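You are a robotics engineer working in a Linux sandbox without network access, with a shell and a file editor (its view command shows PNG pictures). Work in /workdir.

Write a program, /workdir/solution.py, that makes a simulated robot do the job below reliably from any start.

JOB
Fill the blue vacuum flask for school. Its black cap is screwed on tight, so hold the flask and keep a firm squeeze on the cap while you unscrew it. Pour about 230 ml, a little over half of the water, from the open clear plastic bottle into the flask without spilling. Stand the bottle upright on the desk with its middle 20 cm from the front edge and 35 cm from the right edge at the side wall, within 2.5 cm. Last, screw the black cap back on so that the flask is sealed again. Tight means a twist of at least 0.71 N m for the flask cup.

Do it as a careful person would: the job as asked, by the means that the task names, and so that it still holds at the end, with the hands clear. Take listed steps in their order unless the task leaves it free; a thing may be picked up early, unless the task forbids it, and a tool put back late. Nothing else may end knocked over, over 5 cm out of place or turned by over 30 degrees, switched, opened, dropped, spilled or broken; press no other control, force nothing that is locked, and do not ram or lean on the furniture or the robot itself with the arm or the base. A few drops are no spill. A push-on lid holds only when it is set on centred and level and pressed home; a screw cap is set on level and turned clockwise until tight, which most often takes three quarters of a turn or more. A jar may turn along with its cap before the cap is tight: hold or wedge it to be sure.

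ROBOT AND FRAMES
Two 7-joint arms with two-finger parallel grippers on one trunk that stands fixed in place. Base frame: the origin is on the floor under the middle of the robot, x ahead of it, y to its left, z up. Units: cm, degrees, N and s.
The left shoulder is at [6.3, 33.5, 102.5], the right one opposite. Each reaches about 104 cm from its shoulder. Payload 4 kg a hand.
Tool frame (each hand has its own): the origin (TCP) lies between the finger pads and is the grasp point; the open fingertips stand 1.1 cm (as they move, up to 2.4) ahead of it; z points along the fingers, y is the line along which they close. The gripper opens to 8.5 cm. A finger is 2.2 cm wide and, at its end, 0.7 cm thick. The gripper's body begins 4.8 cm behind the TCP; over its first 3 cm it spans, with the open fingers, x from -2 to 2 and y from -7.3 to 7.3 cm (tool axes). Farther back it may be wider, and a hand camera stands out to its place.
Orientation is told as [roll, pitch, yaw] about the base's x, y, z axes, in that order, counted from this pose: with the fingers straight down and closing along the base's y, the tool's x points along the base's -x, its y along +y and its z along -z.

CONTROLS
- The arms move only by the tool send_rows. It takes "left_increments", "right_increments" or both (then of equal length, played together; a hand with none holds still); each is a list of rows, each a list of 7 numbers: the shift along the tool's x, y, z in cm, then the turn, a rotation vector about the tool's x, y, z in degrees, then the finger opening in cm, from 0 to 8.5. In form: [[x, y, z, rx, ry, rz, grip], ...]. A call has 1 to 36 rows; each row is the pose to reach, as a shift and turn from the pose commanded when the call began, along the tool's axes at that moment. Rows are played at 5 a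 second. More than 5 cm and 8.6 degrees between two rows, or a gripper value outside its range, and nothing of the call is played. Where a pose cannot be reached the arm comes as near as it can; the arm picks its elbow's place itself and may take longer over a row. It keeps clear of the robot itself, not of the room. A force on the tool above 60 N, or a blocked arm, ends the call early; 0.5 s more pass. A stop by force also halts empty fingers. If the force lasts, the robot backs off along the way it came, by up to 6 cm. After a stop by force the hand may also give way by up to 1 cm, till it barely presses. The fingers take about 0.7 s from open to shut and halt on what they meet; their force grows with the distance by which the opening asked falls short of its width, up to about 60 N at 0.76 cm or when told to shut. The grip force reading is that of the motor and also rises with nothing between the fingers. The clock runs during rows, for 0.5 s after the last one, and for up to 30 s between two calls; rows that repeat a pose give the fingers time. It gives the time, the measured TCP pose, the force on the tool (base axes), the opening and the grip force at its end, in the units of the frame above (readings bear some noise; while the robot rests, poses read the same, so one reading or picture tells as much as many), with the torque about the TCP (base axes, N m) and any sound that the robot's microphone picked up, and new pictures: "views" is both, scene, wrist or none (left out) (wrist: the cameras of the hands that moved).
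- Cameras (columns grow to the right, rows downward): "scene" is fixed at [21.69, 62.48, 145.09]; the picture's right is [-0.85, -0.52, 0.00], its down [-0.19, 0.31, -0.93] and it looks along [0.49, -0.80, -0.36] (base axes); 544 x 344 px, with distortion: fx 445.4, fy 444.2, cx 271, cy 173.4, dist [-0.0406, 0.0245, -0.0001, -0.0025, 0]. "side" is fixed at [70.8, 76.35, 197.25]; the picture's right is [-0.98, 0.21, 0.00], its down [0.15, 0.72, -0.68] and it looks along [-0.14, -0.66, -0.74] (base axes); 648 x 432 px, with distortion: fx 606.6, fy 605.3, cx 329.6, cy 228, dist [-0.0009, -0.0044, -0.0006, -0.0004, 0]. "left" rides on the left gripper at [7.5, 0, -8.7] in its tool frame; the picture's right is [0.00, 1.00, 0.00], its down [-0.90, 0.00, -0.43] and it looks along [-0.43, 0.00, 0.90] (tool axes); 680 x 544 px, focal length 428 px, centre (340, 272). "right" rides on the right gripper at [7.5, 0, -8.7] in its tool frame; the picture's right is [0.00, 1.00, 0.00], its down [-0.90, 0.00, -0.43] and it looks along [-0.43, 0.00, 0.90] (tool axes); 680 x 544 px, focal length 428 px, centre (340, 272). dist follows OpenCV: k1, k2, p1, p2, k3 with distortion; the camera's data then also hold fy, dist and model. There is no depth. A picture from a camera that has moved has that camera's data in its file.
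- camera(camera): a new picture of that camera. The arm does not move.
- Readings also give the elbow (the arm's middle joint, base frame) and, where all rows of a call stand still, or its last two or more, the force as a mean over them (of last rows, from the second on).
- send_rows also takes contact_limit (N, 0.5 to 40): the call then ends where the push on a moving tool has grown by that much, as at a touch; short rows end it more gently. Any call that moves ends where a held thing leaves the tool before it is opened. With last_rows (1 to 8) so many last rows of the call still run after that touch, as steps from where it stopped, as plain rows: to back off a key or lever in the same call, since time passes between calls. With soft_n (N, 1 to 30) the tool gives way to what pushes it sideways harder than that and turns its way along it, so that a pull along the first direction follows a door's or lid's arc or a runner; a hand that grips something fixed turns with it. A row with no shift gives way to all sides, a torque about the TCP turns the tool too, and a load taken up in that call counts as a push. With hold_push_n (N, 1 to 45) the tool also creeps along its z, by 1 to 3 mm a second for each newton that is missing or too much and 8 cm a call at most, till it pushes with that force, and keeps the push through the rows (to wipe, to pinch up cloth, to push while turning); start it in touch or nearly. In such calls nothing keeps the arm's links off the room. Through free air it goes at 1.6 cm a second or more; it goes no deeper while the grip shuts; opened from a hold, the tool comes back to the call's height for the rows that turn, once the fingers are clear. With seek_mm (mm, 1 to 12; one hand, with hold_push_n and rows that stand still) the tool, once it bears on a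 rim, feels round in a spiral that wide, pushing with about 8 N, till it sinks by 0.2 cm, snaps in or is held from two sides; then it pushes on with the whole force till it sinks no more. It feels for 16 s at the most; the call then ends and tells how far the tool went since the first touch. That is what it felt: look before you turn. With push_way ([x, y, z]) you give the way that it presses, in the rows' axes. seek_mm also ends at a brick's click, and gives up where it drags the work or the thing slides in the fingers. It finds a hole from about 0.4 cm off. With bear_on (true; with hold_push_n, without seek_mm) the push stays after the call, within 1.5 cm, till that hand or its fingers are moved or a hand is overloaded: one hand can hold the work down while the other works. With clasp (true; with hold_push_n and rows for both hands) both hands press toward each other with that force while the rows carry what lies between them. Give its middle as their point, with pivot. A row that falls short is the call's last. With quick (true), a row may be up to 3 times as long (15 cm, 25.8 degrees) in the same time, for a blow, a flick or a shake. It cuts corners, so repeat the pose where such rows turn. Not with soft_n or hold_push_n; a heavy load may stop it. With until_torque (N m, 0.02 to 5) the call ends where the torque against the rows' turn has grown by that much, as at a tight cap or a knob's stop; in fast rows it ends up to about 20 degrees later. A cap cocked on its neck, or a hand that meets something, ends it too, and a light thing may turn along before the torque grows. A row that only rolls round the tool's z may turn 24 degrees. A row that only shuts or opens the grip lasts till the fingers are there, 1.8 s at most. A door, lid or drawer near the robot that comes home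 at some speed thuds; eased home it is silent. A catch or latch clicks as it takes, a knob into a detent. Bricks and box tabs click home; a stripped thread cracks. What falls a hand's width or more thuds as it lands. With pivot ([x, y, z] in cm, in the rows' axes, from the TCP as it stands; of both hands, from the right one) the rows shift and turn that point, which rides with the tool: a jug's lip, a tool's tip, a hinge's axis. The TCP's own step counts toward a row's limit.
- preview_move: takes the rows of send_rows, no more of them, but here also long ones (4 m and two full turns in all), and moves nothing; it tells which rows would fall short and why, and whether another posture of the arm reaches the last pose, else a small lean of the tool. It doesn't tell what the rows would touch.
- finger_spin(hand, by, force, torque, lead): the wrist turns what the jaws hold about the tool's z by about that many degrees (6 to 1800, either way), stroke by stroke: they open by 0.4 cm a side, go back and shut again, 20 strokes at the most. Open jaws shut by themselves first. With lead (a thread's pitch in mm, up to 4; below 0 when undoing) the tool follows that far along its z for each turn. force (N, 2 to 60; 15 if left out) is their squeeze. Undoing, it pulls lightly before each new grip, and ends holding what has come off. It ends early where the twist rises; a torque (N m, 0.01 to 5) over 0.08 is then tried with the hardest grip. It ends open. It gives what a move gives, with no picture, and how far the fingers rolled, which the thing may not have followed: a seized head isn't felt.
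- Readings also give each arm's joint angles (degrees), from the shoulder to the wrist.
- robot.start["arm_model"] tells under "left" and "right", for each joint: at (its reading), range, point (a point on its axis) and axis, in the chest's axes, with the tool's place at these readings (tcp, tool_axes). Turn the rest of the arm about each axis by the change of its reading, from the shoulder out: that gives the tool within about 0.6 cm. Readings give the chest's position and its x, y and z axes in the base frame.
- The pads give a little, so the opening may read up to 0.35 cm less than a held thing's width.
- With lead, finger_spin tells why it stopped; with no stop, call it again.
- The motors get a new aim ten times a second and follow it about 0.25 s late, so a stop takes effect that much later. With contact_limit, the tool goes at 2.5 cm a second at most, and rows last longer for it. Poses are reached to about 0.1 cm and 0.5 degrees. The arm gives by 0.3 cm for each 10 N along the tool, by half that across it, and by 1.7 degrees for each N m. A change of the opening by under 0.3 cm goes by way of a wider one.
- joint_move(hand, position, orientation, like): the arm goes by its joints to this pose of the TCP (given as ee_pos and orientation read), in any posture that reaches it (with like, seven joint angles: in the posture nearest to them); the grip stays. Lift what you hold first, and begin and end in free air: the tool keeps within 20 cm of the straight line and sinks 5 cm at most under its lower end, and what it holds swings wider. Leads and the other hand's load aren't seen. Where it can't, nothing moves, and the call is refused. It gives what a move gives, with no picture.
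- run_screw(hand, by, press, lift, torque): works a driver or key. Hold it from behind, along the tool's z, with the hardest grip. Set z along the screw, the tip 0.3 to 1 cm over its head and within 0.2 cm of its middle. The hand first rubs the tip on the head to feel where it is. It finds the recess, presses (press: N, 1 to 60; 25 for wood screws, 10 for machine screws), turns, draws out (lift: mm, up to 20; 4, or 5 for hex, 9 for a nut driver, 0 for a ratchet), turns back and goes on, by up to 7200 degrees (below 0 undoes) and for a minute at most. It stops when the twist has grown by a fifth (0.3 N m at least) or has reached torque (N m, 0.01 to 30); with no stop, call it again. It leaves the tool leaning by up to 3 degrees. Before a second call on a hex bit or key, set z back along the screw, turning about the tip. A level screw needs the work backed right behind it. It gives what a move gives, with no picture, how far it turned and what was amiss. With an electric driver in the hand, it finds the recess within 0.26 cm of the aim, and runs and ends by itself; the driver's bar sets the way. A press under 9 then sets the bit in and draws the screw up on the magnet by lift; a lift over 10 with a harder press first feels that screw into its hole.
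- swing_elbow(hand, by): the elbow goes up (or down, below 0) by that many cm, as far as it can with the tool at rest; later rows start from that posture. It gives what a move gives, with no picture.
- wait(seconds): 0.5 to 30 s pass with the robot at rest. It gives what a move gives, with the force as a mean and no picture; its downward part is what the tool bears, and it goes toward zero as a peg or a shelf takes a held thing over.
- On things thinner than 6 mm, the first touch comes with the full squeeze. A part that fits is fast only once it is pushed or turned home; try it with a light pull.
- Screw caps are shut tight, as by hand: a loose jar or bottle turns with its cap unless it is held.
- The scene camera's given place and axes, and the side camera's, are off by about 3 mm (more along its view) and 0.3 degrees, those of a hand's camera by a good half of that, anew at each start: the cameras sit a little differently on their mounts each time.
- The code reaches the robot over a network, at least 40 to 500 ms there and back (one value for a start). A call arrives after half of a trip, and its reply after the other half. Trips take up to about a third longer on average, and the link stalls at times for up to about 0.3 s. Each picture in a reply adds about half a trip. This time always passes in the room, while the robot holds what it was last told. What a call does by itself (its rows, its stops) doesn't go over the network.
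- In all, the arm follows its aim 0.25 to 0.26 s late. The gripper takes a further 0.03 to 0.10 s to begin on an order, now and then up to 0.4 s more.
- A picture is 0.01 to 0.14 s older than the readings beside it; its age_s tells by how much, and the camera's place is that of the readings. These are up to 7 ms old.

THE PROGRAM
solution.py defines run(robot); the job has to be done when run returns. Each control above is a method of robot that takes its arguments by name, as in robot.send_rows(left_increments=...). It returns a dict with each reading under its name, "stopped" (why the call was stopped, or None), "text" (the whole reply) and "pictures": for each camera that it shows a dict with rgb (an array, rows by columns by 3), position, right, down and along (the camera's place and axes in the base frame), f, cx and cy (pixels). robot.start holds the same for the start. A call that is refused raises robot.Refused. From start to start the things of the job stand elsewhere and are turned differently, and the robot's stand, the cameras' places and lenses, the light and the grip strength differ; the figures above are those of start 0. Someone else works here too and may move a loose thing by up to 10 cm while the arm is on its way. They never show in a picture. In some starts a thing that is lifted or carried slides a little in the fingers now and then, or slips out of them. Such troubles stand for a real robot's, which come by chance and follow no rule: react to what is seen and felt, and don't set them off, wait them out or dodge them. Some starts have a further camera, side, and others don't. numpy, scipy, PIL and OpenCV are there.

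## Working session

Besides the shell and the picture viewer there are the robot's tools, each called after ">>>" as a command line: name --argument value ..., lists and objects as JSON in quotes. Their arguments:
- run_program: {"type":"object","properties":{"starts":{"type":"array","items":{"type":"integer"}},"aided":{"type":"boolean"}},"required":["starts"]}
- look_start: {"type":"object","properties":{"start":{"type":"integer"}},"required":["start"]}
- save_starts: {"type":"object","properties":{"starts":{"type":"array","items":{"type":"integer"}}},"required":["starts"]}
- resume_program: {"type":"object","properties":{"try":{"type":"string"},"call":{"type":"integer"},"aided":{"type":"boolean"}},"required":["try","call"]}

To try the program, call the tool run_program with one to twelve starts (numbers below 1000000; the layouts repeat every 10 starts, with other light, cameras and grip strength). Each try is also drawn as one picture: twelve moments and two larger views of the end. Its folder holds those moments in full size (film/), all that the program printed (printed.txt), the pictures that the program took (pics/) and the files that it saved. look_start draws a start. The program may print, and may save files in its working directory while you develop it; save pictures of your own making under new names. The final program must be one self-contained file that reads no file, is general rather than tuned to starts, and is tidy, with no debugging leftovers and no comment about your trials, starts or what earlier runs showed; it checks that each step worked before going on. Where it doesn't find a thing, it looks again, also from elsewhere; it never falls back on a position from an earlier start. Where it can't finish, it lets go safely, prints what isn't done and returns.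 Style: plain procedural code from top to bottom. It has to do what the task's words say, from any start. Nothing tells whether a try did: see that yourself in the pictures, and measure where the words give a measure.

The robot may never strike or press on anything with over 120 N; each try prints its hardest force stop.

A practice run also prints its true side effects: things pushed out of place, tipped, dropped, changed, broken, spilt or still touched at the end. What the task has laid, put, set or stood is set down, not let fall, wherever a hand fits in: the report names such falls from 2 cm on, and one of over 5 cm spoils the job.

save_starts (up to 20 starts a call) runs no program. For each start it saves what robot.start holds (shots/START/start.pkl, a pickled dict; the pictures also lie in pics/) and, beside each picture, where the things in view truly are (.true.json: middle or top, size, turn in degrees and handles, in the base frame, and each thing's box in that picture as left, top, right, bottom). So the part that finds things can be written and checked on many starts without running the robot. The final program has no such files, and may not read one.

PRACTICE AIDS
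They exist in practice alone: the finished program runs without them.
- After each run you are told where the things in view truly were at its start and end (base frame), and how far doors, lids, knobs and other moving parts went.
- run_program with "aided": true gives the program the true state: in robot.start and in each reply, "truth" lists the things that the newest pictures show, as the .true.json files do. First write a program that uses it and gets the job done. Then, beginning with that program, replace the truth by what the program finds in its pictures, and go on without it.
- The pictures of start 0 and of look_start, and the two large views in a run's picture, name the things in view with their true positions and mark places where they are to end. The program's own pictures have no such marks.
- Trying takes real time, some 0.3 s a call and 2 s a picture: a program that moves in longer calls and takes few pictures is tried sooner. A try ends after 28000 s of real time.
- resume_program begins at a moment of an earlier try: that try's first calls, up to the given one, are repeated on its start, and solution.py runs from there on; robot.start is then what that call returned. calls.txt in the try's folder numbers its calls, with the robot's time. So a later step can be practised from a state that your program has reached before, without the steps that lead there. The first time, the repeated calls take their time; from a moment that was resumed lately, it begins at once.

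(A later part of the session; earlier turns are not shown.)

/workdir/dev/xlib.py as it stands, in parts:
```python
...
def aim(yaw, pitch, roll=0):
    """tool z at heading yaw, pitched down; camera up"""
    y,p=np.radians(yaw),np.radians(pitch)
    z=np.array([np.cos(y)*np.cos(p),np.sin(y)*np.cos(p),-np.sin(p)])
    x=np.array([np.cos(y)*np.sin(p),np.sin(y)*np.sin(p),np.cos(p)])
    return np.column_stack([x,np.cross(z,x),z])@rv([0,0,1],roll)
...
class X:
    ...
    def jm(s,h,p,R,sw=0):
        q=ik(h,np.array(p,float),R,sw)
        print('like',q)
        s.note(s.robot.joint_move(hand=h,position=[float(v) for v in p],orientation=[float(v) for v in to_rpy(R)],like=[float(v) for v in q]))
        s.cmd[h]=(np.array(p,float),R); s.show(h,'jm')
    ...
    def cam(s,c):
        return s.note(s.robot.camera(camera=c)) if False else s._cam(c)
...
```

```bash
cd /workdir; cut -c1-330 runs/012*/printed.txt | head -8
```

```text
  servo t=109.3 [ 71.12  16.04 107.91] [ 0.05 -0.15 -0.15] [0.1, -0.3, -0.4] [0.02, 0.04, -0.05] 7.34 L [71.1, 16.28, 88.2] []
  servo t=110.4 [ 71.28  16.12 107.73] [-0.04 -0.12 -0.15] [-0.4, -0.7, 0.5] [-0.03, 0.0, -0.01] 7.34 L [71.1, 16.28, 88.2] []
  servo t=111.4 [ 71.13  16.06 107.9 ] [-0.04 -0.12 -0.15] [-0.1, 0.7, 0.4] [0.01, -0.02, -0.01] 7.34 L [71.1, 16.28, 88.2] []
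down1.5 t=113.5 [ 71.14  16.03 106.44] [-0.04 -0.12 -0.15] [0.12, 0.1, -0.76] [-0.03, -0.01, 0.01] 7.34 L [71.1, 16.28, 88.2] []
down5.4 t=115.8 [ 71.19  16.01 102.56] [-0.04 -0.12 -0.15] [0.72, 0.09, -0.77] [0.0, 0.02, 0.0] 7.34 L [71.1, 16.28, 88.2] []
down6 t=117.2 [ 71.23  16.04 102.14] [ 0.14 -0.19 -0.15] [0.96, 0.63, 1.85] [0.03, -0.05, 0.11] 7.34 L [71.08, 16.27, 88.2] []
  servo t=120.4 [ 71.4   16.07 107.89] [-0.04 -0.12 -0.15] [0.1, -1.0, -0.5] [-0.03, -0.04, -0.02] 7.34 L [71.07, 16.24, 88.2] []
off [0.15, 0, 0] t=122.4 [ 71.38  16.14 107.16] [ 0.14 -0.19 -0.15] [0.6, 0.19, 5.11] [-0.06, 0.14, 0.02] 7.34 L [71.07, 16.24, 88.19] []
```

```bash
cd /workdir; cat > dev/e7.py <<'E'
import time
def run(robot):
    x=X(robot); t0=time.time(); print('start',t0)
    out={'start':robot.start}
    for h,y in (('right',-20),('left',28)):
        x.jm(h,[50,y,123],aim(0,58)); out[h]=x.cam(h); out[h+'_r']=x.r
    pickle.dump(out,open('survey.pkl','wb'))
    print('end',time.time())
    print({n:t.get('centre',t.get('top')) for n,t in x.truth.items()})
E
cat dev/xlib.py dev/e7.py > solution.py
```

```text
(no output)
```

>>> run_program --starts '[0,1,2,13,4,5,6,17,8,9]' --aided true

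```text
start 0: the program ran to its end; ended at 19 s after 4 calls; force stops 0; side effects: none; picture: runs/013_start0/film.png
truly, at the start (base frame, cm): vacuum flask middle [77.4, 8.8, 90.6], turned 146.0 degrees; water bottle middle [74.8, -1.1, 88.6], turned -179.0 degrees; desk front strip top [70.5, 19.0, 78.0], turned -90.0 degrees; light switch rocker middle [21.3, -48.6, 129.3], turned to 7.0 degrees (shut -7.0, open 7.0)
truly, at the end (base frame, cm): vacuum flask middle [77.4, 8.8, 90.6], turned 146.0 degrees; water bottle middle [74.8, -1.1, 88.6], turned -179.0 degrees; desk front strip top [70.5, 19.0, 78.0], turned -90.0 degrees; flask cup middle [77.4, 8.8, 101.2], turned 146.0 degrees; light switch rocker middle [21.3, -48.6, 129.3], turned to 7.0 degrees (shut -7.0, open 7.0)
truly, parts that move: light switch rocker turns from -7 (shut) to 7 (open) degrees: 7 at the start, 7 to 7 on the way, 7 at the end
start 1797882762.6528127
like [ 25.22  -0.81  -0.    82.31  13.94  69.59 -26.72]
jm t=9.6 right p=[ 49.99 -19.98 122.97] dp=[-0.01  0.02 -0.03] dr=[-0.17  0.1   0.09] F=[0.2, 0.2, 0.6] T=[-0.01, 0.04, 0.0] gap=8.51 ff=0.1 q=[27.9, -0.8, 2.8, 82.2, 14.0, 69.8, -26.4] stop=None
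like [ 10.27  -4.14   0.    85.44   5.88  67.22 -11.02]
jm t=18.7 left p=[ 50.02  28.01 123.04] dp=[0.02 0.01 0.04] dr=[0.08 0.1  0.05] F=[-0.3, 0.4, 0.4] T=[-0.01, -0.01, -0.01] gap=8.53 ff=0.0 q=[17.2, -4.2, 6.4, 85.3, 6.8, 67.5, -11.6] stop=None
end 1797882788.139088
{'vacuum flask': [77.4, 8.8, 90.6], 'water bottle': [74.8, -1.1, 88.6], 'desk front strip': [70.5, 19.0, 78.0], 'light switch rocker': [21.3, -48.6, 129.3], 'flask cup': [77.4, 8.8, 101.2]}

start 1: the program ran to its end; ended at 19 s after 4 calls; force stops 0; side effects: none; picture: runs/013_start1/film.png
truly, at the start (base frame, cm): vacuum flask middle [60.0, -3.9, 90.6], turned -22.0 degrees; water bottle middle [54.6, -23.1, 88.6], turned -8.0 degrees; desk front strip top [60.5, 14.0, 78.0], turned -90.0 degrees; flask cup middle [60.0, -3.9, 101.2], turned -22.0 degrees
truly, at the end (base frame, cm): vacuum flask middle [60.0, -3.9, 90.6], turned -22.0 degrees; water bottle middle [54.6, -23.1, 88.6], turned -8.0 degrees; desk front strip top [60.5, 14.0, 78.0], turned -90.0 degrees; flask cup middle [60.0, -3.9, 101.2], turned -22.0 degrees; mug middle [60.5, 28.7, 82.7], turned -90.0 degrees
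start 1797882807.0924625
like [ 25.22  -0.81  -0.    82.31  13.94  69.59 -26.72]
jm t=9.8 right p=[ 50.03 -20.03 122.94] dp=[ 0.03 -0.03 -0.06] dr=[ 0.08 -0.    0.05] F=[-1.0, 0.2, -0.5] T=[0.02, 0.0, -0.01] gap=8.52 ff=0.0 q=[30.5, -1.0, 5.5, 82.5, 13.8, 69.4, -26.4] stop=None
like [ 10.27  -4.14   0.    85.44   5.88  67.22 -11.02]
jm t=18.6 left p=[ 49.98  28.02 123.05] dp=[-0.02  0.02  0.05] dr=[ 0.   0.2 -0.2] F=[-0.1, 0.0, -0.1] T=[0.03, -0.01, 0.0] gap=8.51 ff=0.1 q=[11.4, -4.0, 1.4, 85.1, 5.7, 67.6, -10.5] stop=None
end 1797882825.2892864
{'vacuum flask': [60.0, -3.9, 90.6], 'water bottle': [54.6, -23.1, 88.6], 'desk front strip': [60.5, 14.0, 78.0], 'flask cup': [60.0, -3.9, 101.2], 'mug': [60.5, 28.7, 82.7]}

start 2: the program ran to its end; ended at 19 s after 4 calls; force stops 0; side effects: none; picture: runs/013_start2/film.png
truly, at the start (base frame, cm): vacuum flask middle [61.1, -15.1, 90.6], turned -99.0 degrees; water bottle middle [80.2, -2.5, 88.6], turned -173.0 degrees; desk front strip top [70.5, 19.0, 78.0], turned -90.0 degrees; light switch rocker middle [21.3, -48.6, 129.3], turned to 7.0 degrees (shut -7.0, open 7.0); second light switch rocker middle [18.6, -48.6, 129.3], turned to 7.0 degrees (shut -7.0, open 7.0); flask cup middle [61.1, -15.1, 101.2], turned -99.0 degrees
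truly, at the end (base frame, cm): vacuum flask middle [61.1, -15.1, 90.6], turned -99.0 degrees; water bottle middle [80.2, -2.5, 88.6], turned -173.0 degrees; desk front strip top [70.5, 19.0, 78.0], turned -90.0 degrees; flask cup middle [61.1, -15.1, 101.2], turned -99.0 degrees; light switch rocker middle [21.3, -48.6, 129.3], turned to 7.0 degrees (shut -7.0, open 7.0); second light switch rocker middle [18.6, -48.6, 129.3], turned to 7.0 degrees (shut -7.0, open 7.0)
truly, parts that move: light switch rocker turns from -7 (shut) to 7 (open) degrees: 7 at the start, 7 to 7 on the way, 7 at the end; second light switch rocker turns from -7 (shut) to 7 (open) degrees: 7 at the start, 7 to 7 on the way, 7 at the end
start 1797882842.9089103
like [ 25.22  -0.81  -0.    82.31  13.94  69.59 -26.72]
jm t=9.5 right p=[ 49.98 -19.98 123.01] dp=[-0.02  0.02  0.01] dr=[-0.17 -0.2   0.19] F=[-0.1, -0.2, 0.7] T=[0.03, -0.01, 0.03] gap=8.51 ff=0.1 q=[42.9, -1.4, 17.2, 82.9, 14.7, 69.6, -26.9] stop=None
like [ 10.27  -4.14   0.    85.44   5.88  67.22 -11.02]
jm t=18.7 left p=[ 49.97  27.97 123.05] dp=[-0.03 -0.03  0.05] dr=[ 0.25  0.1  -0.14] F=[-0.2, 0.5, 0.3] T=[-0.06, -0.02, -0.02] gap=8.52 ff=0.0 q=[9.6, -4.1, -0.4, 85.1, 5.8, 67.6, -10.5] stop=None
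end 1797882859.503823
{'vacuum flask': [61.1, -15.1, 90.6], 'water bottle': [80.2, -2.5, 88.6], 'desk front strip': [70.5, 19.0, 78.0], 'light switch rocker': [21.3, -48.6, 129.3], 'second light switch rocker': [18.6, -48.6, 129.3], 'flask cup': [61.1, -15.1, 101.2]}

start 13: the program ran to its end; ended at 17 s after 4 calls; force stops 0; side effects: none; picture: runs/013_start13/film.png
truly, at the start (base frame, cm): vacuum flask middle [77.6, 15.9, 90.6], turned 110.0 degrees; water bottle middle [74.7, -26.4, 88.6], turned 44.0 degrees; desk front strip top [65.5, 19.0, 78.0], turned -90.0 degrees; light switch rocker middle [16.3, -48.6, 129.3], turned to 7.0 degrees (shut -7.0, open 7.0); second light switch rocker middle [13.6, -48.6, 129.3], turned to 7.0 degrees (shut -7.0, open 7.0)
truly, at the end (base frame, cm): vacuum flask middle [77.6, 15.9, 90.6], turned 110.0 degrees; water bottle middle [74.7, -26.4, 88.6], turned 44.0 degrees; desk front strip top [65.5, 19.0, 78.0], turned -90.0 degrees; flask cup middle [77.6, 15.9, 101.2], turned 110.0 degrees; light switch rocker middle [16.3, -48.6, 129.3], turned to 7.0 degrees (shut -7.0, open 7.0)
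truly, parts that move: light switch rocker turns from -7 (shut) to 7 (open) degrees: 7 at the start, 7 to 7 on the way, 7 at the end; second light switch rocker turns from -7 (shut) to 7 (open) degrees: 7 at the start, 7 to 7 on the way, 7 at the end
start 1797882762.5092075
like [ 25.22  -0.81  -0.    82.31  13.94  69.59 -26.72]
jm t=9.4 right p=[ 49.99 -19.99 123.04] dp=[-0.01  0.01  0.04] dr=[0.08 0.2  0.05] F=[-0.4, 1.0, -0.2] T=[-0.03, -0.01, 0.01] gap=8.5 ff=0.0 q=[31.1, -0.9, 6.1, 82.1, 13.7, 69.9, -26.3] stop=None
like [ 10.27  -4.14   0.    85.44   5.88  67.22 -11.02]
jm t=16.8 left p=[ 50.    28.03 123.03] dp=[0.   0.03 0.03] dr=[-0.08  0.   -0.15] F=[0.1, 0.3, -0.6] T=[-0.01, 0.03, 0.02] gap=8.55 ff=0.1 q=[8.8, -4.1, -0.9, 85.3, 5.3, 67.2, -10.3] stop=None
end 1797882786.0419564
{'vacuum flask': [77.6, 15.9, 90.6], 'water bottle': [74.7, -26.4, 88.6], 'desk front strip': [65.5, 19.0, 78.0], 'light switch rocker': [16.3, -48.6, 129.3], 'second light switch rocker': [13.6, -48.6, 129.3], 'flask cup': [77.6, 15.9, 101.2]}

start 4: the program ran to its end; ended at 18 s after 4 calls; force stops 0; side effects: none; picture: runs/013_start4/film.png
truly, at the start (base frame, cm): vacuum flask middle [64.1, 21.8, 90.6], turned 46.0 degrees; water bottle middle [56.3, 5.6, 88.6], turned 119.0 degrees; desk front strip top [65.5, 14.0, 78.0], turned -90.0 degrees; flask cup middle [64.1, 21.8, 101.2], turned 46.0 degrees
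truly, at the end (base frame, cm): vacuum flask middle [64.1, 21.8, 90.6], turned 46.0 degrees; water bottle middle [56.3, 5.6, 88.6], turned 119.0 degrees; desk front strip top [65.5, 14.0, 78.0], turned -90.0 degrees; flask cup middle [64.1, 21.8, 101.2], turned 46.0 degrees
start 1797882762.7554173
like [ 25.22  -0.81  -0.    82.31  13.94  69.59 -26.72]
jm t=9.1 right p=[ 49.99 -20.01 122.98] dp=[-0.01 -0.01 -0.02] dr=[-0.17  0.2   0.29] F=[-0.1, -0.6, 0.3] T=[-0.01, 0.01, -0.01] gap=8.5 ff=0.0 q=[30.1, -0.8, 5.1, 82.1, 13.7, 69.9, -26.0] stop=None
like [ 10.27  -4.14   0.    85.44   5.88  67.22 -11.02]
jm t=18.1 left p=[ 50.01  27.97 123.02] dp=[ 0.01 -0.03  0.02] dr=[-0.   0.1  0.1] F=[-0.3, 0.0, 0.7] T=[0.0, 0.01, 0.01] gap=8.53 ff=0.1 q=[10.1, -4.1, 0.0, 85.2, 5.9, 67.4, -11.0] stop=None
end 1797882787.8329287
{'vacuum flask': [64.1, 21.8, 90.6], 'water bottle': [56.3, 5.6, 88.6], 'desk front strip': [65.5, 14.0, 78.0], 'flask cup': [64.1, 21.8, 101.2]}

start 5: the program ran to its end; ended at 18 s after 4 calls; force stops 0; side effects: none; picture: runs/013_start5/film.png
truly, at the start (base frame, cm): vacuum flask middle [76.6, 22.0, 90.6], turned -154.0 degrees; water bottle middle [70.5, 6.4, 88.6], turned 62.0 degrees; desk front strip top [65.5, 19.0, 78.0], turned -90.0 degrees
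truly, at the end (base frame, cm): vacuum flask middle [76.6, 22.0, 90.6], turned -154.0 degrees; water bottle middle [70.5, 6.4, 88.6], turned 62.0 degrees; desk front strip top [65.5, 19.0, 78.0], turned -90.0 degrees; flask cup middle [76.6, 22.0, 101.2], turned -154.0 degrees; light switch rocker middle [16.3, -48.6, 129.3], turned to 7.0 degrees (shut -7.0, open 7.0)
truly, parts that move: light switch rocker turns from -7 (shut) to 7 (open) degrees: 7 at the start, 7 to 7 on the way, 7 at the end
start 1797882760.363092
like [ 25.22  -0.81  -0.    82.31  13.94  69.59 -26.72]
jm t=9.1 right p=[ 50.06 -20.01 123.04] dp=[ 0.06 -0.01  0.04] dr=[-0.   0.2  0. ] F=[-0.6, -0.7, 1.5] T=[0.03, 0.0, -0.02] gap=8.51 ff=0.0 q=[29.4, -0.7, 4.5, 81.9, 13.7, 70.0, -26.2] stop=None
like [ 10.27  -4.14   0.    85.44   5.88  67.22 -11.02]
jm t=18.2 left p=[ 50.01  28.01 123.07] dp=[0.01 0.01 0.07] dr=[ 0.34 -0.    0.01] F=[-0.3, 0.2, -0.6] T=[-0.01, 0.01, 0.0] gap=8.53 ff=0.1 q=[14.7, -4.2, 3.9, 85.3, 6.7, 67.5, -11.4] stop=None
end 1797882784.054662
{'vacuum flask': [76.6, 22.0, 90.6], 'water bottle': [70.5, 6.4, 88.6], 'desk front strip': [65.5, 19.0, 78.0], 'light switch rocker': [16.3, -48.6, 129.3], 'flask cup': [76.6, 22.0, 101.2]}

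start 6: the program ran to its end; ended at 18 s after 4 calls; force stops 0; side effects: none; picture: runs/013_start6/film.png
truly, at the start (base frame, cm): vacuum flask middle [54.9, 21.0, 90.6], turned 104.0 degrees; water bottle middle [54.7, -16.7, 88.6], turned 155.0 degrees; desk front strip top [60.5, 19.0, 78.0], turned -90.0 degrees; flask cup middle [54.9, 21.0, 101.2], turned 104.0 degrees
truly, at the end (base frame, cm): vacuum flask middle [54.9, 21.0, 90.6], turned 104.0 degrees; water bottle middle [54.7, -16.7, 88.6], turned 155.0 degrees; desk front strip top [60.5, 19.0, 78.0], turned -90.0 degrees; flask cup middle [54.9, 21.0, 101.2], turned 104.0 degrees; lid middle [56.0, -25.0, 78.6], turned -90.0 degrees
start 1797882810.4448183
like [ 25.22  -0.81  -0.    82.31  13.94  69.59 -26.72]
jm t=9.2 right p=[ 49.98 -20.   122.97] dp=[-0.02  0.   -0.03] dr=[-0.25 -0.1   0.14] F=[0.5, -0.6, -0.3] T=[0.01, 0.03, -0.01] gap=8.54 ff=0.0 q=[31.6, -1.0, 6.3, 82.5, 14.3, 69.5, -26.6] stop=None
like [ 10.27  -4.14   0.    85.44   5.88  67.22 -11.02]
jm t=18.3 left p=[ 49.97  28.   122.98] dp=[-0.03  0.   -0.02] dr=[-0.08 -0.1   0.05] F=[-0.6, 0.1, -0.8] T=[0.02, 0.02, -0.02] gap=8.51 ff=0.1 q=[16.6, -4.4, 5.8, 85.7, 6.6, 67.1, -11.6] stop=None
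end 1797882827.7990534
{'vacuum flask': [54.9, 21.0, 90.6], 'water bottle': [54.7, -16.7, 88.6], 'desk front strip': [60.5, 19.0, 78.0], 'flask cup': [54.9, 21.0, 101.2], 'lid': [56.0, -25.0, 78.6]}

start 17: the program ran to its end; ended at 18 s after 4 calls; force stops 0; side effects: none; picture: runs/013_start17/film.png
truly, at the start (base frame, cm): vacuum flask middle [62.7, 41.0, 90.6], turned 47.0 degrees; water bottle middle [74.3, 21.8, 88.6], turned 114.0 degrees; desk front strip top [65.5, 19.0, 78.0], turned -90.0 degrees; lid middle [61.0, -25.0, 78.6], turned -90.0 degrees; light switch rocker middle [16.4, -48.6, 129.3], turned to 7.0 degrees (shut -7.0, open 7.0); second light switch rocker middle [13.7, -48.6, 129.3], turned to 7.0 degrees (shut -7.0, open 7.0)
truly, at the end (base frame, cm): vacuum flask middle [62.7, 41.0, 90.6], turned 47.0 degrees; water bottle middle [74.3, 21.8, 88.6], turned 114.0 degrees; desk front strip top [65.5, 19.0, 78.0], turned -90.0 degrees; flask cup middle [62.7, 41.0, 101.2], turned 46.0 degrees; light switch rocker middle [16.4, -48.6, 129.3], turned to 7.0 degrees (shut -7.0, open 7.0)
truly, parts that move: light switch rocker turns from -7 (shut) to 7 (open) degrees: 7 at the start, 7 to 7 on the way, 7 at the end; second light switch rocker turns from -7 (shut) to 7 (open) degrees: 7 at the start, 7 to 7 on the way, 7 at the end
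start 1797882813.6723669
like [ 25.22  -0.81  -0.    82.31  13.94  69.59 -26.72]
jm t=7.6 right p=[ 49.98 -20.   123.02] dp=[-0.02  0.    0.02] dr=[-0.08  0.1  -0.25] F=[0.6, 0.0, -0.5] T=[0.01, -0.01, 0.0] gap=8.51 ff=0.1 q=[36.7, -1.0, 11.3, 82.3, 14.4, 69.9, -27.1] stop=None
like [ 10.27  -4.14   0.    85.44   5.88  67.22 -11.02]
jm t=17.5 left p=[ 49.96  28.01 122.95] dp=[-0.04  0.01 -0.05] dr=[ 0.17 -0.   -0.29] F=[0.3, 0.0, -1.0] T=[0.02, -0.01, -0.02] gap=8.52 ff=0.1 q=[8.8, -4.2, -1.1, 85.5, 5.7, 67.2, -10.4] stop=None
end 1797882830.0545704
{'vacuum flask': [62.7, 41.0, 90.6], 'water bottle': [74.3, 21.8, 88.6], 'desk front strip': [65.5, 19.0, 78.0], 'lid': [61.0, -25.0, 78.6], 'light switch rocker': [16.4, -48.6, 129.3], 'second light switch rocker': [13.7, -48.6, 129.3], 'flask cup': [62.7, 41.0, 101.2]}

start 8: the program ran to its end; ended at 20 s after 4 calls; force stops 0; side effects: none; picture: runs/013_start8/film.png
truly, at the start (base frame, cm): vacuum flask middle [71.3, 16.0, 90.6], turned -122.0 degrees; water bottle middle [63.5, -16.7, 88.6], turned 144.0 degrees; desk front strip top [65.5, 19.0, 78.0], turned -90.0 degrees; flask cup middle [71.3, 16.0, 101.2], turned -122.0 degrees
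truly, at the end (base frame, cm): vacuum flask middle [71.3, 16.0, 90.6], turned -122.0 degrees; water bottle middle [63.5, -16.7, 88.6], turned 144.0 degrees; desk front strip top [65.5, 19.0, 78.0], turned -90.0 degrees; flask cup middle [71.3, 16.0, 101.2], turned -122.0 degrees; mug middle [65.5, 32.7, 82.7], turned -90.0 degrees; light switch rocker middle [16.3, -48.6, 129.3], turned to 7.0 degrees (shut -7.0, open 7.0)
truly, parts that move: light switch rocker turns from -7 (shut) to 7 (open) degrees: 7 at the start, 7 to 7 on the way, 7 at the end
start 1797882809.4811862
like [ 25.22  -0.81  -0.    82.31  13.94  69.59 -26.72]
jm t=9.4 right p=[ 50.02 -20.04 123.04] dp=[ 0.02 -0.04  0.04] dr=[0.08 0.   0.15] F=[-0.1, 0.1, 0.2] T=[0.0, -0.04, -0.01] gap=8.5 ff=0.2 q=[31.0, -1.0, 6.1, 82.3, 13.8, 69.6, -26.3] stop=None
like [ 10.27  -4.14   0.    85.44   5.88  67.22 -11.02]
jm t=19.1 left p=[ 50.01  27.93 123.02] dp=[ 0.01 -0.07  0.02] dr=[ 0.   0.2 -0.2] F=[-0.6, -0.5, 0.0] T=[0.0, -0.04, -0.02] gap=8.54 ff=0.1 q=[13.4, -4.1, 3.0, 85.2, 6.0, 67.6, -10.9] stop=None
end 1797882830.9733953
{'vacuum flask': [71.3, 16.0, 90.6], 'water bottle': [63.5, -16.7, 88.6], 'desk front strip': [65.5, 19.0, 78.0], 'flask cup': [71.3, 16.0, 101.2], 'mug': [65.5, 32.7, 82.7]}

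start 9: the program ran to its end; ended at 20 s after 4 calls; force stops 0; side effects: none; picture: runs/013_start9/film.png
truly, at the start (base frame, cm): vacuum flask middle [71.8, 26.0, 90.6], turned 25.0 degrees; water bottle middle [61.2, -5.2, 88.6], turned -121.0 degrees; desk front strip top [60.5, 19.0, 78.0], turned -90.0 degrees
truly, at the end (base frame, cm): vacuum flask middle [71.8, 26.0, 90.6], turned 25.0 degrees; water bottle middle [61.2, -5.2, 88.6], turned -121.0 degrees; desk front strip top [60.5, 19.0, 78.0], turned -90.0 degrees; flask cup middle [71.8, 26.0, 101.2], turned 25.0 degrees; mug middle [60.5, 35.6, 82.7], turned -90.0 degrees; lid middle [56.0, -25.0, 78.6], turned -90.0 degrees
start 1797882840.2968032
like [ 25.22  -0.81  -0.    82.31  13.94  69.59 -26.72]
jm t=9.4 right p=[ 50.01 -20.01 123.01] dp=[ 0.01 -0.01  0.01] dr=[-0.08 -0.    0.05] F=[-0.4, 0.2, 0.2] T=[0.01, 0.01, 0.01] gap=8.53 ff=0.1 q=[31.5, -0.9, 6.3, 82.2, 14.0, 69.8, -26.5] stop=None
like [ 10.27  -4.14   0.    85.44   5.88  67.22 -11.02]
jm t=19.2 left p=[ 49.97  27.99 123.01] dp=[-0.03 -0.01  0.01] dr=[-0.  0.  0.] F=[0.0, -0.4, -0.8] T=[0.02, 0.0, -0.03] gap=8.54 ff=0.0 q=[11.7, -4.2, 1.5, 85.4, 6.0, 67.4, -11.0] stop=None
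end 1797882857.2814982
{'vacuum flask': [71.8, 26.0, 90.6], 'water bottle': [61.2, -5.2, 88.6], 'desk front strip': [60.5, 19.0, 78.0], 'lid': [56.0, -25.0, 78.6], 'flask cup': [71.8, 26.0, 101.2], 'mug': [60.5, 35.6, 82.7]}
```

```bash
cd /workdir && ls && ls dev runs && cat dev/xlib.py
```

```text
dev
pics
runs
shots
solution.py
start0
dev:
e1.py
e2.py
e3.py
e3b.py
e4.py
e5.py
e6.py
e7.py
mont.py
t_hand.py
t_ik.py
vlib.py
xlib.py

runs:
002_start7
003_start8
004_start8
005_start8
006_start8
007_start8
008_start8
009_start8
010_start8
011_start8
012_start8
013_start0
013_start1
013_start13
013_start17
013_start2
013_start4
013_start5
013_start6
013_start8
013_start9
import numpy as np, pickle, json
from scipy.spatial.transform import Rotation as Rot
np.set_printoptions(precision=2, suppress=True, linewidth=160)
R0 = np.diag([-1.0, 1.0, -1.0])
UP = np.array([0,0,1.0])
def rv(axis, deg):
    a=np.asarray(axis,float); return Rot.from_rotvec(a/np.linalg.norm(a)*np.radians(deg)).as_matrix()
def from_rpy(o): return Rot.from_euler('xyz', o, degrees=True).as_matrix() @ R0
def to_rpy(R):
    import warnings
    with warnings.catch_warnings():
        warnings.simplefilter('ignore')
        return Rot.from_matrix(R @ R0).as_euler('xyz', degrees=True)
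def aim(yaw, pitch, roll=0):
    """tool z at heading yaw, pitched down; camera up"""
    y,p=np.radians(yaw),np.radians(pitch)
    z=np.array([np.cos(y)*np.cos(p),np.sin(y)*np.cos(p),-np.sin(p)])
    x=np.array([np.cos(y)*np.sin(p),np.sin(y)*np.sin(p),np.cos(p)])
    return np.column_stack([x,np.cross(z,x),z])@rv([0,0,1],roll)
def fk(model, chest, q):
    R=np.eye(3); t=np.zeros(3); pts=[]; axs=[]
    for i in range(7):
        p=np.array(model['point'][i]); a=np.array(model['axis'][i])
        pts.append(R@p+t+chest); axs.append(R@a)
        Ri=rv(a,q[i]-model['at'][i]); t=t+R@(p-Ri@p); R=R@Ri
    return R@np.array(model['tcp'])+t+chest, R@np.array(model['tool_axes']).T, np.array(pts), np.array(axs)
def ik(hand, p, R, swivel=0.0, flip=False):
    s=1 if hand=='left' else -1
    M=np.diag([1,s,1.0]); p=M@p; R=M@R@M
    S=np.array([6.0,33.0,102.5]); a,b,c=42.1,31.45,30.95
    W=p-c*R[:,2]; d=np.linalg.norm(W-S); u=(W-S)/d
    if d>a+b or d<abs(a-b): return None
    v=UP-u*u[2]; v/=np.linalg.norm(v); w=np.cross(v,u)
    l=(a*a-b*b+d*d)/(2*d); h=np.sqrt(a*a-l*l); sw=np.radians(swivel)
    E=S+l*u+h*(np.cos(sw)*v+np.sin(sw)*w)
    e=(E-S)/a; f=(W-E)/b
    n=np.cross(e,f); n/=np.linalg.norm(n)
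    q4=np.arccos(e@f)
    R3=np.column_stack([np.cross(n,e),n,e])
    a1,q2,q3=Rot.from_matrix(R3).as_euler('ZYZ')
    if abs(a1)>np.pi/2: a1,q2,q3=a1-np.sign(a1)*np.pi,-q2,q3-np.sign(q3)*np.pi
    R4=np.column_stack([np.cross(n,f),n,f])
    q5,q6,q7=Rot.from_matrix(R4.T@R@np.diag([-1,-1,1.])).as_euler('ZYZ')
    if (abs(q5)>np.pi/2)!=flip: q5,q6,q7=q5-np.sign(q5)*np.pi,-q6,q7-np.sign(q7)*np.pi
    return np.degrees([-a1,q2,q3,q4,q5,q6,q7])
class X:
    def __init__(s, robot):
        s.robot=robot; s.r=robot.start; s.cmd={}; s.grip={}
        for h in('left','right'):
            s.sync(h); s.grip[h]=8.5 if s.r[h+'_finger_force']<3 else 0
        s.truth={}; s.note(s.r)
    def note(s,r):
        s.r=r
        for t in (r.get('truth') or []): s.truth[t['name']]=t
        return r
    def pose(s,h): return np.array(s.r[h+'_ee_pos']), from_rpy(s.r[h+'_orientation'])
    def sync(s,h): s.cmd[h]=s.pose(h)
    def show(s,h,tag=''):
        r=s.r; p,R=s.pose(h)
        print(f"{tag} t={r['t']} {h} p={p} dp={p-s.cmd[h][0]} dr={np.degrees(Rot.from_matrix(R@s.cmd[h][1].T).as_rotvec())} F={r[h+'_force']} T={r[h+'_torque']} gap={r[h+'_finger_gap']} ff={r[h+'_finger_force']} q={r[h+'_joint angles']} stop={r['stopped']}")
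    def jm(s,h,p,R,sw=0):
        q=ik(h,np.array(p,float),R,sw)
        print('like',q)
        s.note(s.robot.joint_move(hand=h,position=[float(v) for v in p],orientation=[float(v) for v in to_rpy(R)],like=[float(v) for v in q]))
        s.cmd[h]=(np.array(p,float),R); s.show(h,'jm')
    def play(s,h,poses,grip=None,**kw):
        if grip is not None: s.grip[h]=grip
        for k in range(0,len(poses),36):
            p0,Q0=s.cmd[h]; part=poses[k:k+36]
            rows=[[*map(float,Q0.T@(p-p0)),*map(float,np.degrees(Rot.from_matrix(Q0.T@R).as_rotvec())),float(s.grip[h])] for p,R in part]
            r=s.note(s.robot.send_rows(**{h+'_increments':rows},**kw))
            s.cmd[h]=part[-1]
            if r['stopped']: s.sync(h); break
        return r
    def move(s,h,p=None,R=None,grip=None,cm=3,deg=6,hold=0,**kw):
        p0,Q0=s.cmd[h]; p=p0 if p is None else np.array(p,float); R=Q0 if R is None else R
        w=Rot.from_matrix(R@Q0.T).as_rotvec()
        n=max(1,int(np.ceil(max(np.linalg.norm(p-p0)/cm,np.degrees(np.linalg.norm(w))/deg))))
        poses=[(p0+(p-p0)*k/n,Rot.from_rotvec(w*k/n).as_matrix()@Q0) for k in range(1,n+1)]
        return s.play(h,poses+[poses[-1]]*hold,grip,**kw)
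    def cam(s,c):
        return s.note(s.robot.camera(camera=c)) if False else s._cam(c)
    def _cam(s,c):
        r=s.robot.camera(camera=c)
        for t in (r.get('truth') or []): s.truth[t['name']]=t
        return r
```

```bash
cd /workdir && cat dev/t_ik.py && cat dev/vlib.py && cat dev/mont.py && cat dev/e7.py && ls runs/013_start0 runs/013_start0/pics
```

```text
import sys; sys.path.insert(0,'dev')
from xlib import *
s=pickle.load(open('shots/8/start.pkl','rb')); ch=np.array(s['chest position'])
def follow(h,q,p1,R1,w=np.ones(7),n=20):
    m=s['arm_model'][h]; q=np.array(q,float); p0,Q0,_,_=fk(m,ch,q)
    wv=Rot.from_matrix(R1@Q0.T).as_rotvec()
    for k in range(1,n+1):
        pt=p0+(np.array(p1)-p0)*k/n; Rt=Rot.from_rotvec(wv*k/n).as_matrix()@Q0
        for it in range(3):
            p,R,pts,ax=fk(m,ch,q)
            J=np.vstack([np.cross(ax,p-pts).T/100,ax.T])*w
            e=np.r_[(pt-p)/100,Rot.from_matrix(Rt@R.T).as_rotvec()]
            q+=np.degrees(w*(J.T@np.linalg.solve(J@J.T+1e-5*np.eye(6),e)))
    return q
cases=[('right',[25.7,48.4,-1.2,57.5,-45.5,41,65.3],[71.3,16,101.9],aim(10,40),[69.9,57,60.4,59.5,-32.8,37,-18.9]),
('left',[-14.6,57.9,-1.4,121.4,53.7,-80.7,0.3],[71.1,16.2,88.05],aim(-40,8),[-7.1,60.4,-4.3,110,46.2,-72.6,-4.3]),
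('right',[25.6,52.5,6.1,36.6,-47.9,63.5,63.1],[64.3,0,111.25],aim(66,25),[3.9,28.9,-7.5,90.0,-77.2,47.7,106.9]),
('right',[3.9,28.9,-7.5,90.0,-77.2,47.7,106.9],[71.3,16,109.2],aim(70,40),[27.7,48.7,8.1,43.7,-48.3,57.3,61.5]),
('right',[39.3,47.7,8.6,101.6,-16.2,-58.4,2.5],[74.3,7.95,100.9],aim(20,0,-50),[53.9,55.2,26.2,97.1,-20.9,-54.4,40.1]),
('right',[56.5,64.6,2.3,129.7,-67.9,-93.6,-14],[63.5,-16.7,90],aim(-12,0),[46.4,63.4,8.9,120.8,-53.9,-85.8,-7.9])]
for h,q,p,R,qe in cases:
    print(follow(h,q,p,R).round(1),'\n',np.array(qe),'\n')
import numpy as np, json, cv2
from PIL import Image
def load(path):
    c=json.load(open(path.replace('.png','.json'))); c={k:(np.array(v) if isinstance(v,list) else v) for k,v in c.items()}
    c['rgb']=np.array(Image.open(path).convert('RGB')); return c
def proj(c,P):
    d=np.asarray(P,float)-c['position']; z=d@c['along']
    return np.stack([c['cx']+c['f']*(d@c['right'])/z,c['cy']+c['f']*(d@c['down'])/z],-1)
def unroll(c,xy,z0=77,z1=106,w=5,s=36):
    """picture resampled on the upright plane through the axis, facing the camera"""
    a=np.array([*xy,0.])-c['position']; a[2]=0; D=np.linalg.norm(a); a/=D; n=np.array([a[1],-a[0],0])
    zz,uu=np.meshgrid(np.arange(z1,z0,-1/s),np.arange(-w,w,1/s),indexing='ij')
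    P=np.array([*xy,0.])+uu[...,None]*n+zz[...,None]*np.array([0,0,1.])
    q=proj(c,P).astype(np.float32); im=cv2.remap(c['rgb'],q[...,0],q[...,1],cv2.INTER_CUBIC)
    for z in range(z0+1,z1):
        y=int((z1-z)*s); cv2.line(im,(0,y),(14,y),(255,255,0),1); cv2.line(im,(im.shape[1]-14,y),(im.shape[1],y),(255,255,0),1); cv2.putText(im,str(z-78),(15,y+4),0,0.4,(255,255,0),1)
        for u in range(-w+1,w): cv2.circle(im,(int((u+w)*s),y),1,(255,0,0),-1)
    return im
import sys
from PIL import Image, ImageDraw
out,cols,scale=sys.argv[1],int(sys.argv[2]),float(sys.argv[3]); fs=sys.argv[4:]
ims=[Image.open(f).convert('RGB') for f in fs]
ims=[im.resize((int(im.width*scale),int(im.height*scale)),Image.LANCZOS) for im in ims]
w=max(i.width for i in ims); h=max(i.height for i in ims)
M=Image.new('RGB',(w*cols,h*((len(ims)+cols-1)//cols)))
for i,im in enumerate(ims):
    ImageDraw.Draw(im).text((3,3),fs[i].replace('runs/','').replace('pics/',''),fill=(255,255,0)); M.paste(im,((i%cols)*w,(i//cols)*h))
M.save(out)
import time
def run(robot):
    x=X(robot); t0=time.time(); print('start',t0)
    out={'start':robot.start}
    for h,y in (('right',-20),('left',28)):
        x.jm(h,[50,y,123],aim(0,58)); out[h]=x.cam(h); out[h+'_r']=x.r
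    pickle.dump(out,open('survey.pkl','wb'))
    print('end',time.time())
    print({n:t.get('centre',t.get('top')) for n,t in x.truth.items()})
runs/013_start0:
calls.txt
film
film.png
pics
printed.txt
solution.py
survey.pkl

runs/013_start0/pics:
000_left.json
000_left.png
000_right.json
000_right.png
000_scene.json
000_scene.png
000_side.json
000_side.png
003_right.json
003_right.png
006_left.json
006_left.png
```

```bash
cd /workdir && python dev/mont.py /tmp/m1.png 4 0.7 $(for s in 0 1 2 13 4; do echo runs/013_start$s/pics/006_left.png runs/013_start$s/pics/003_right.png; done) && python dev/mont.py /tmp/m2.png 4 0.7 $(for s in 5 6 17 8 9; do echo runs/013_start$s/pics/006_left.png runs/013_start$s/pics/003_right.png; done)
```

```text
(no output)
```

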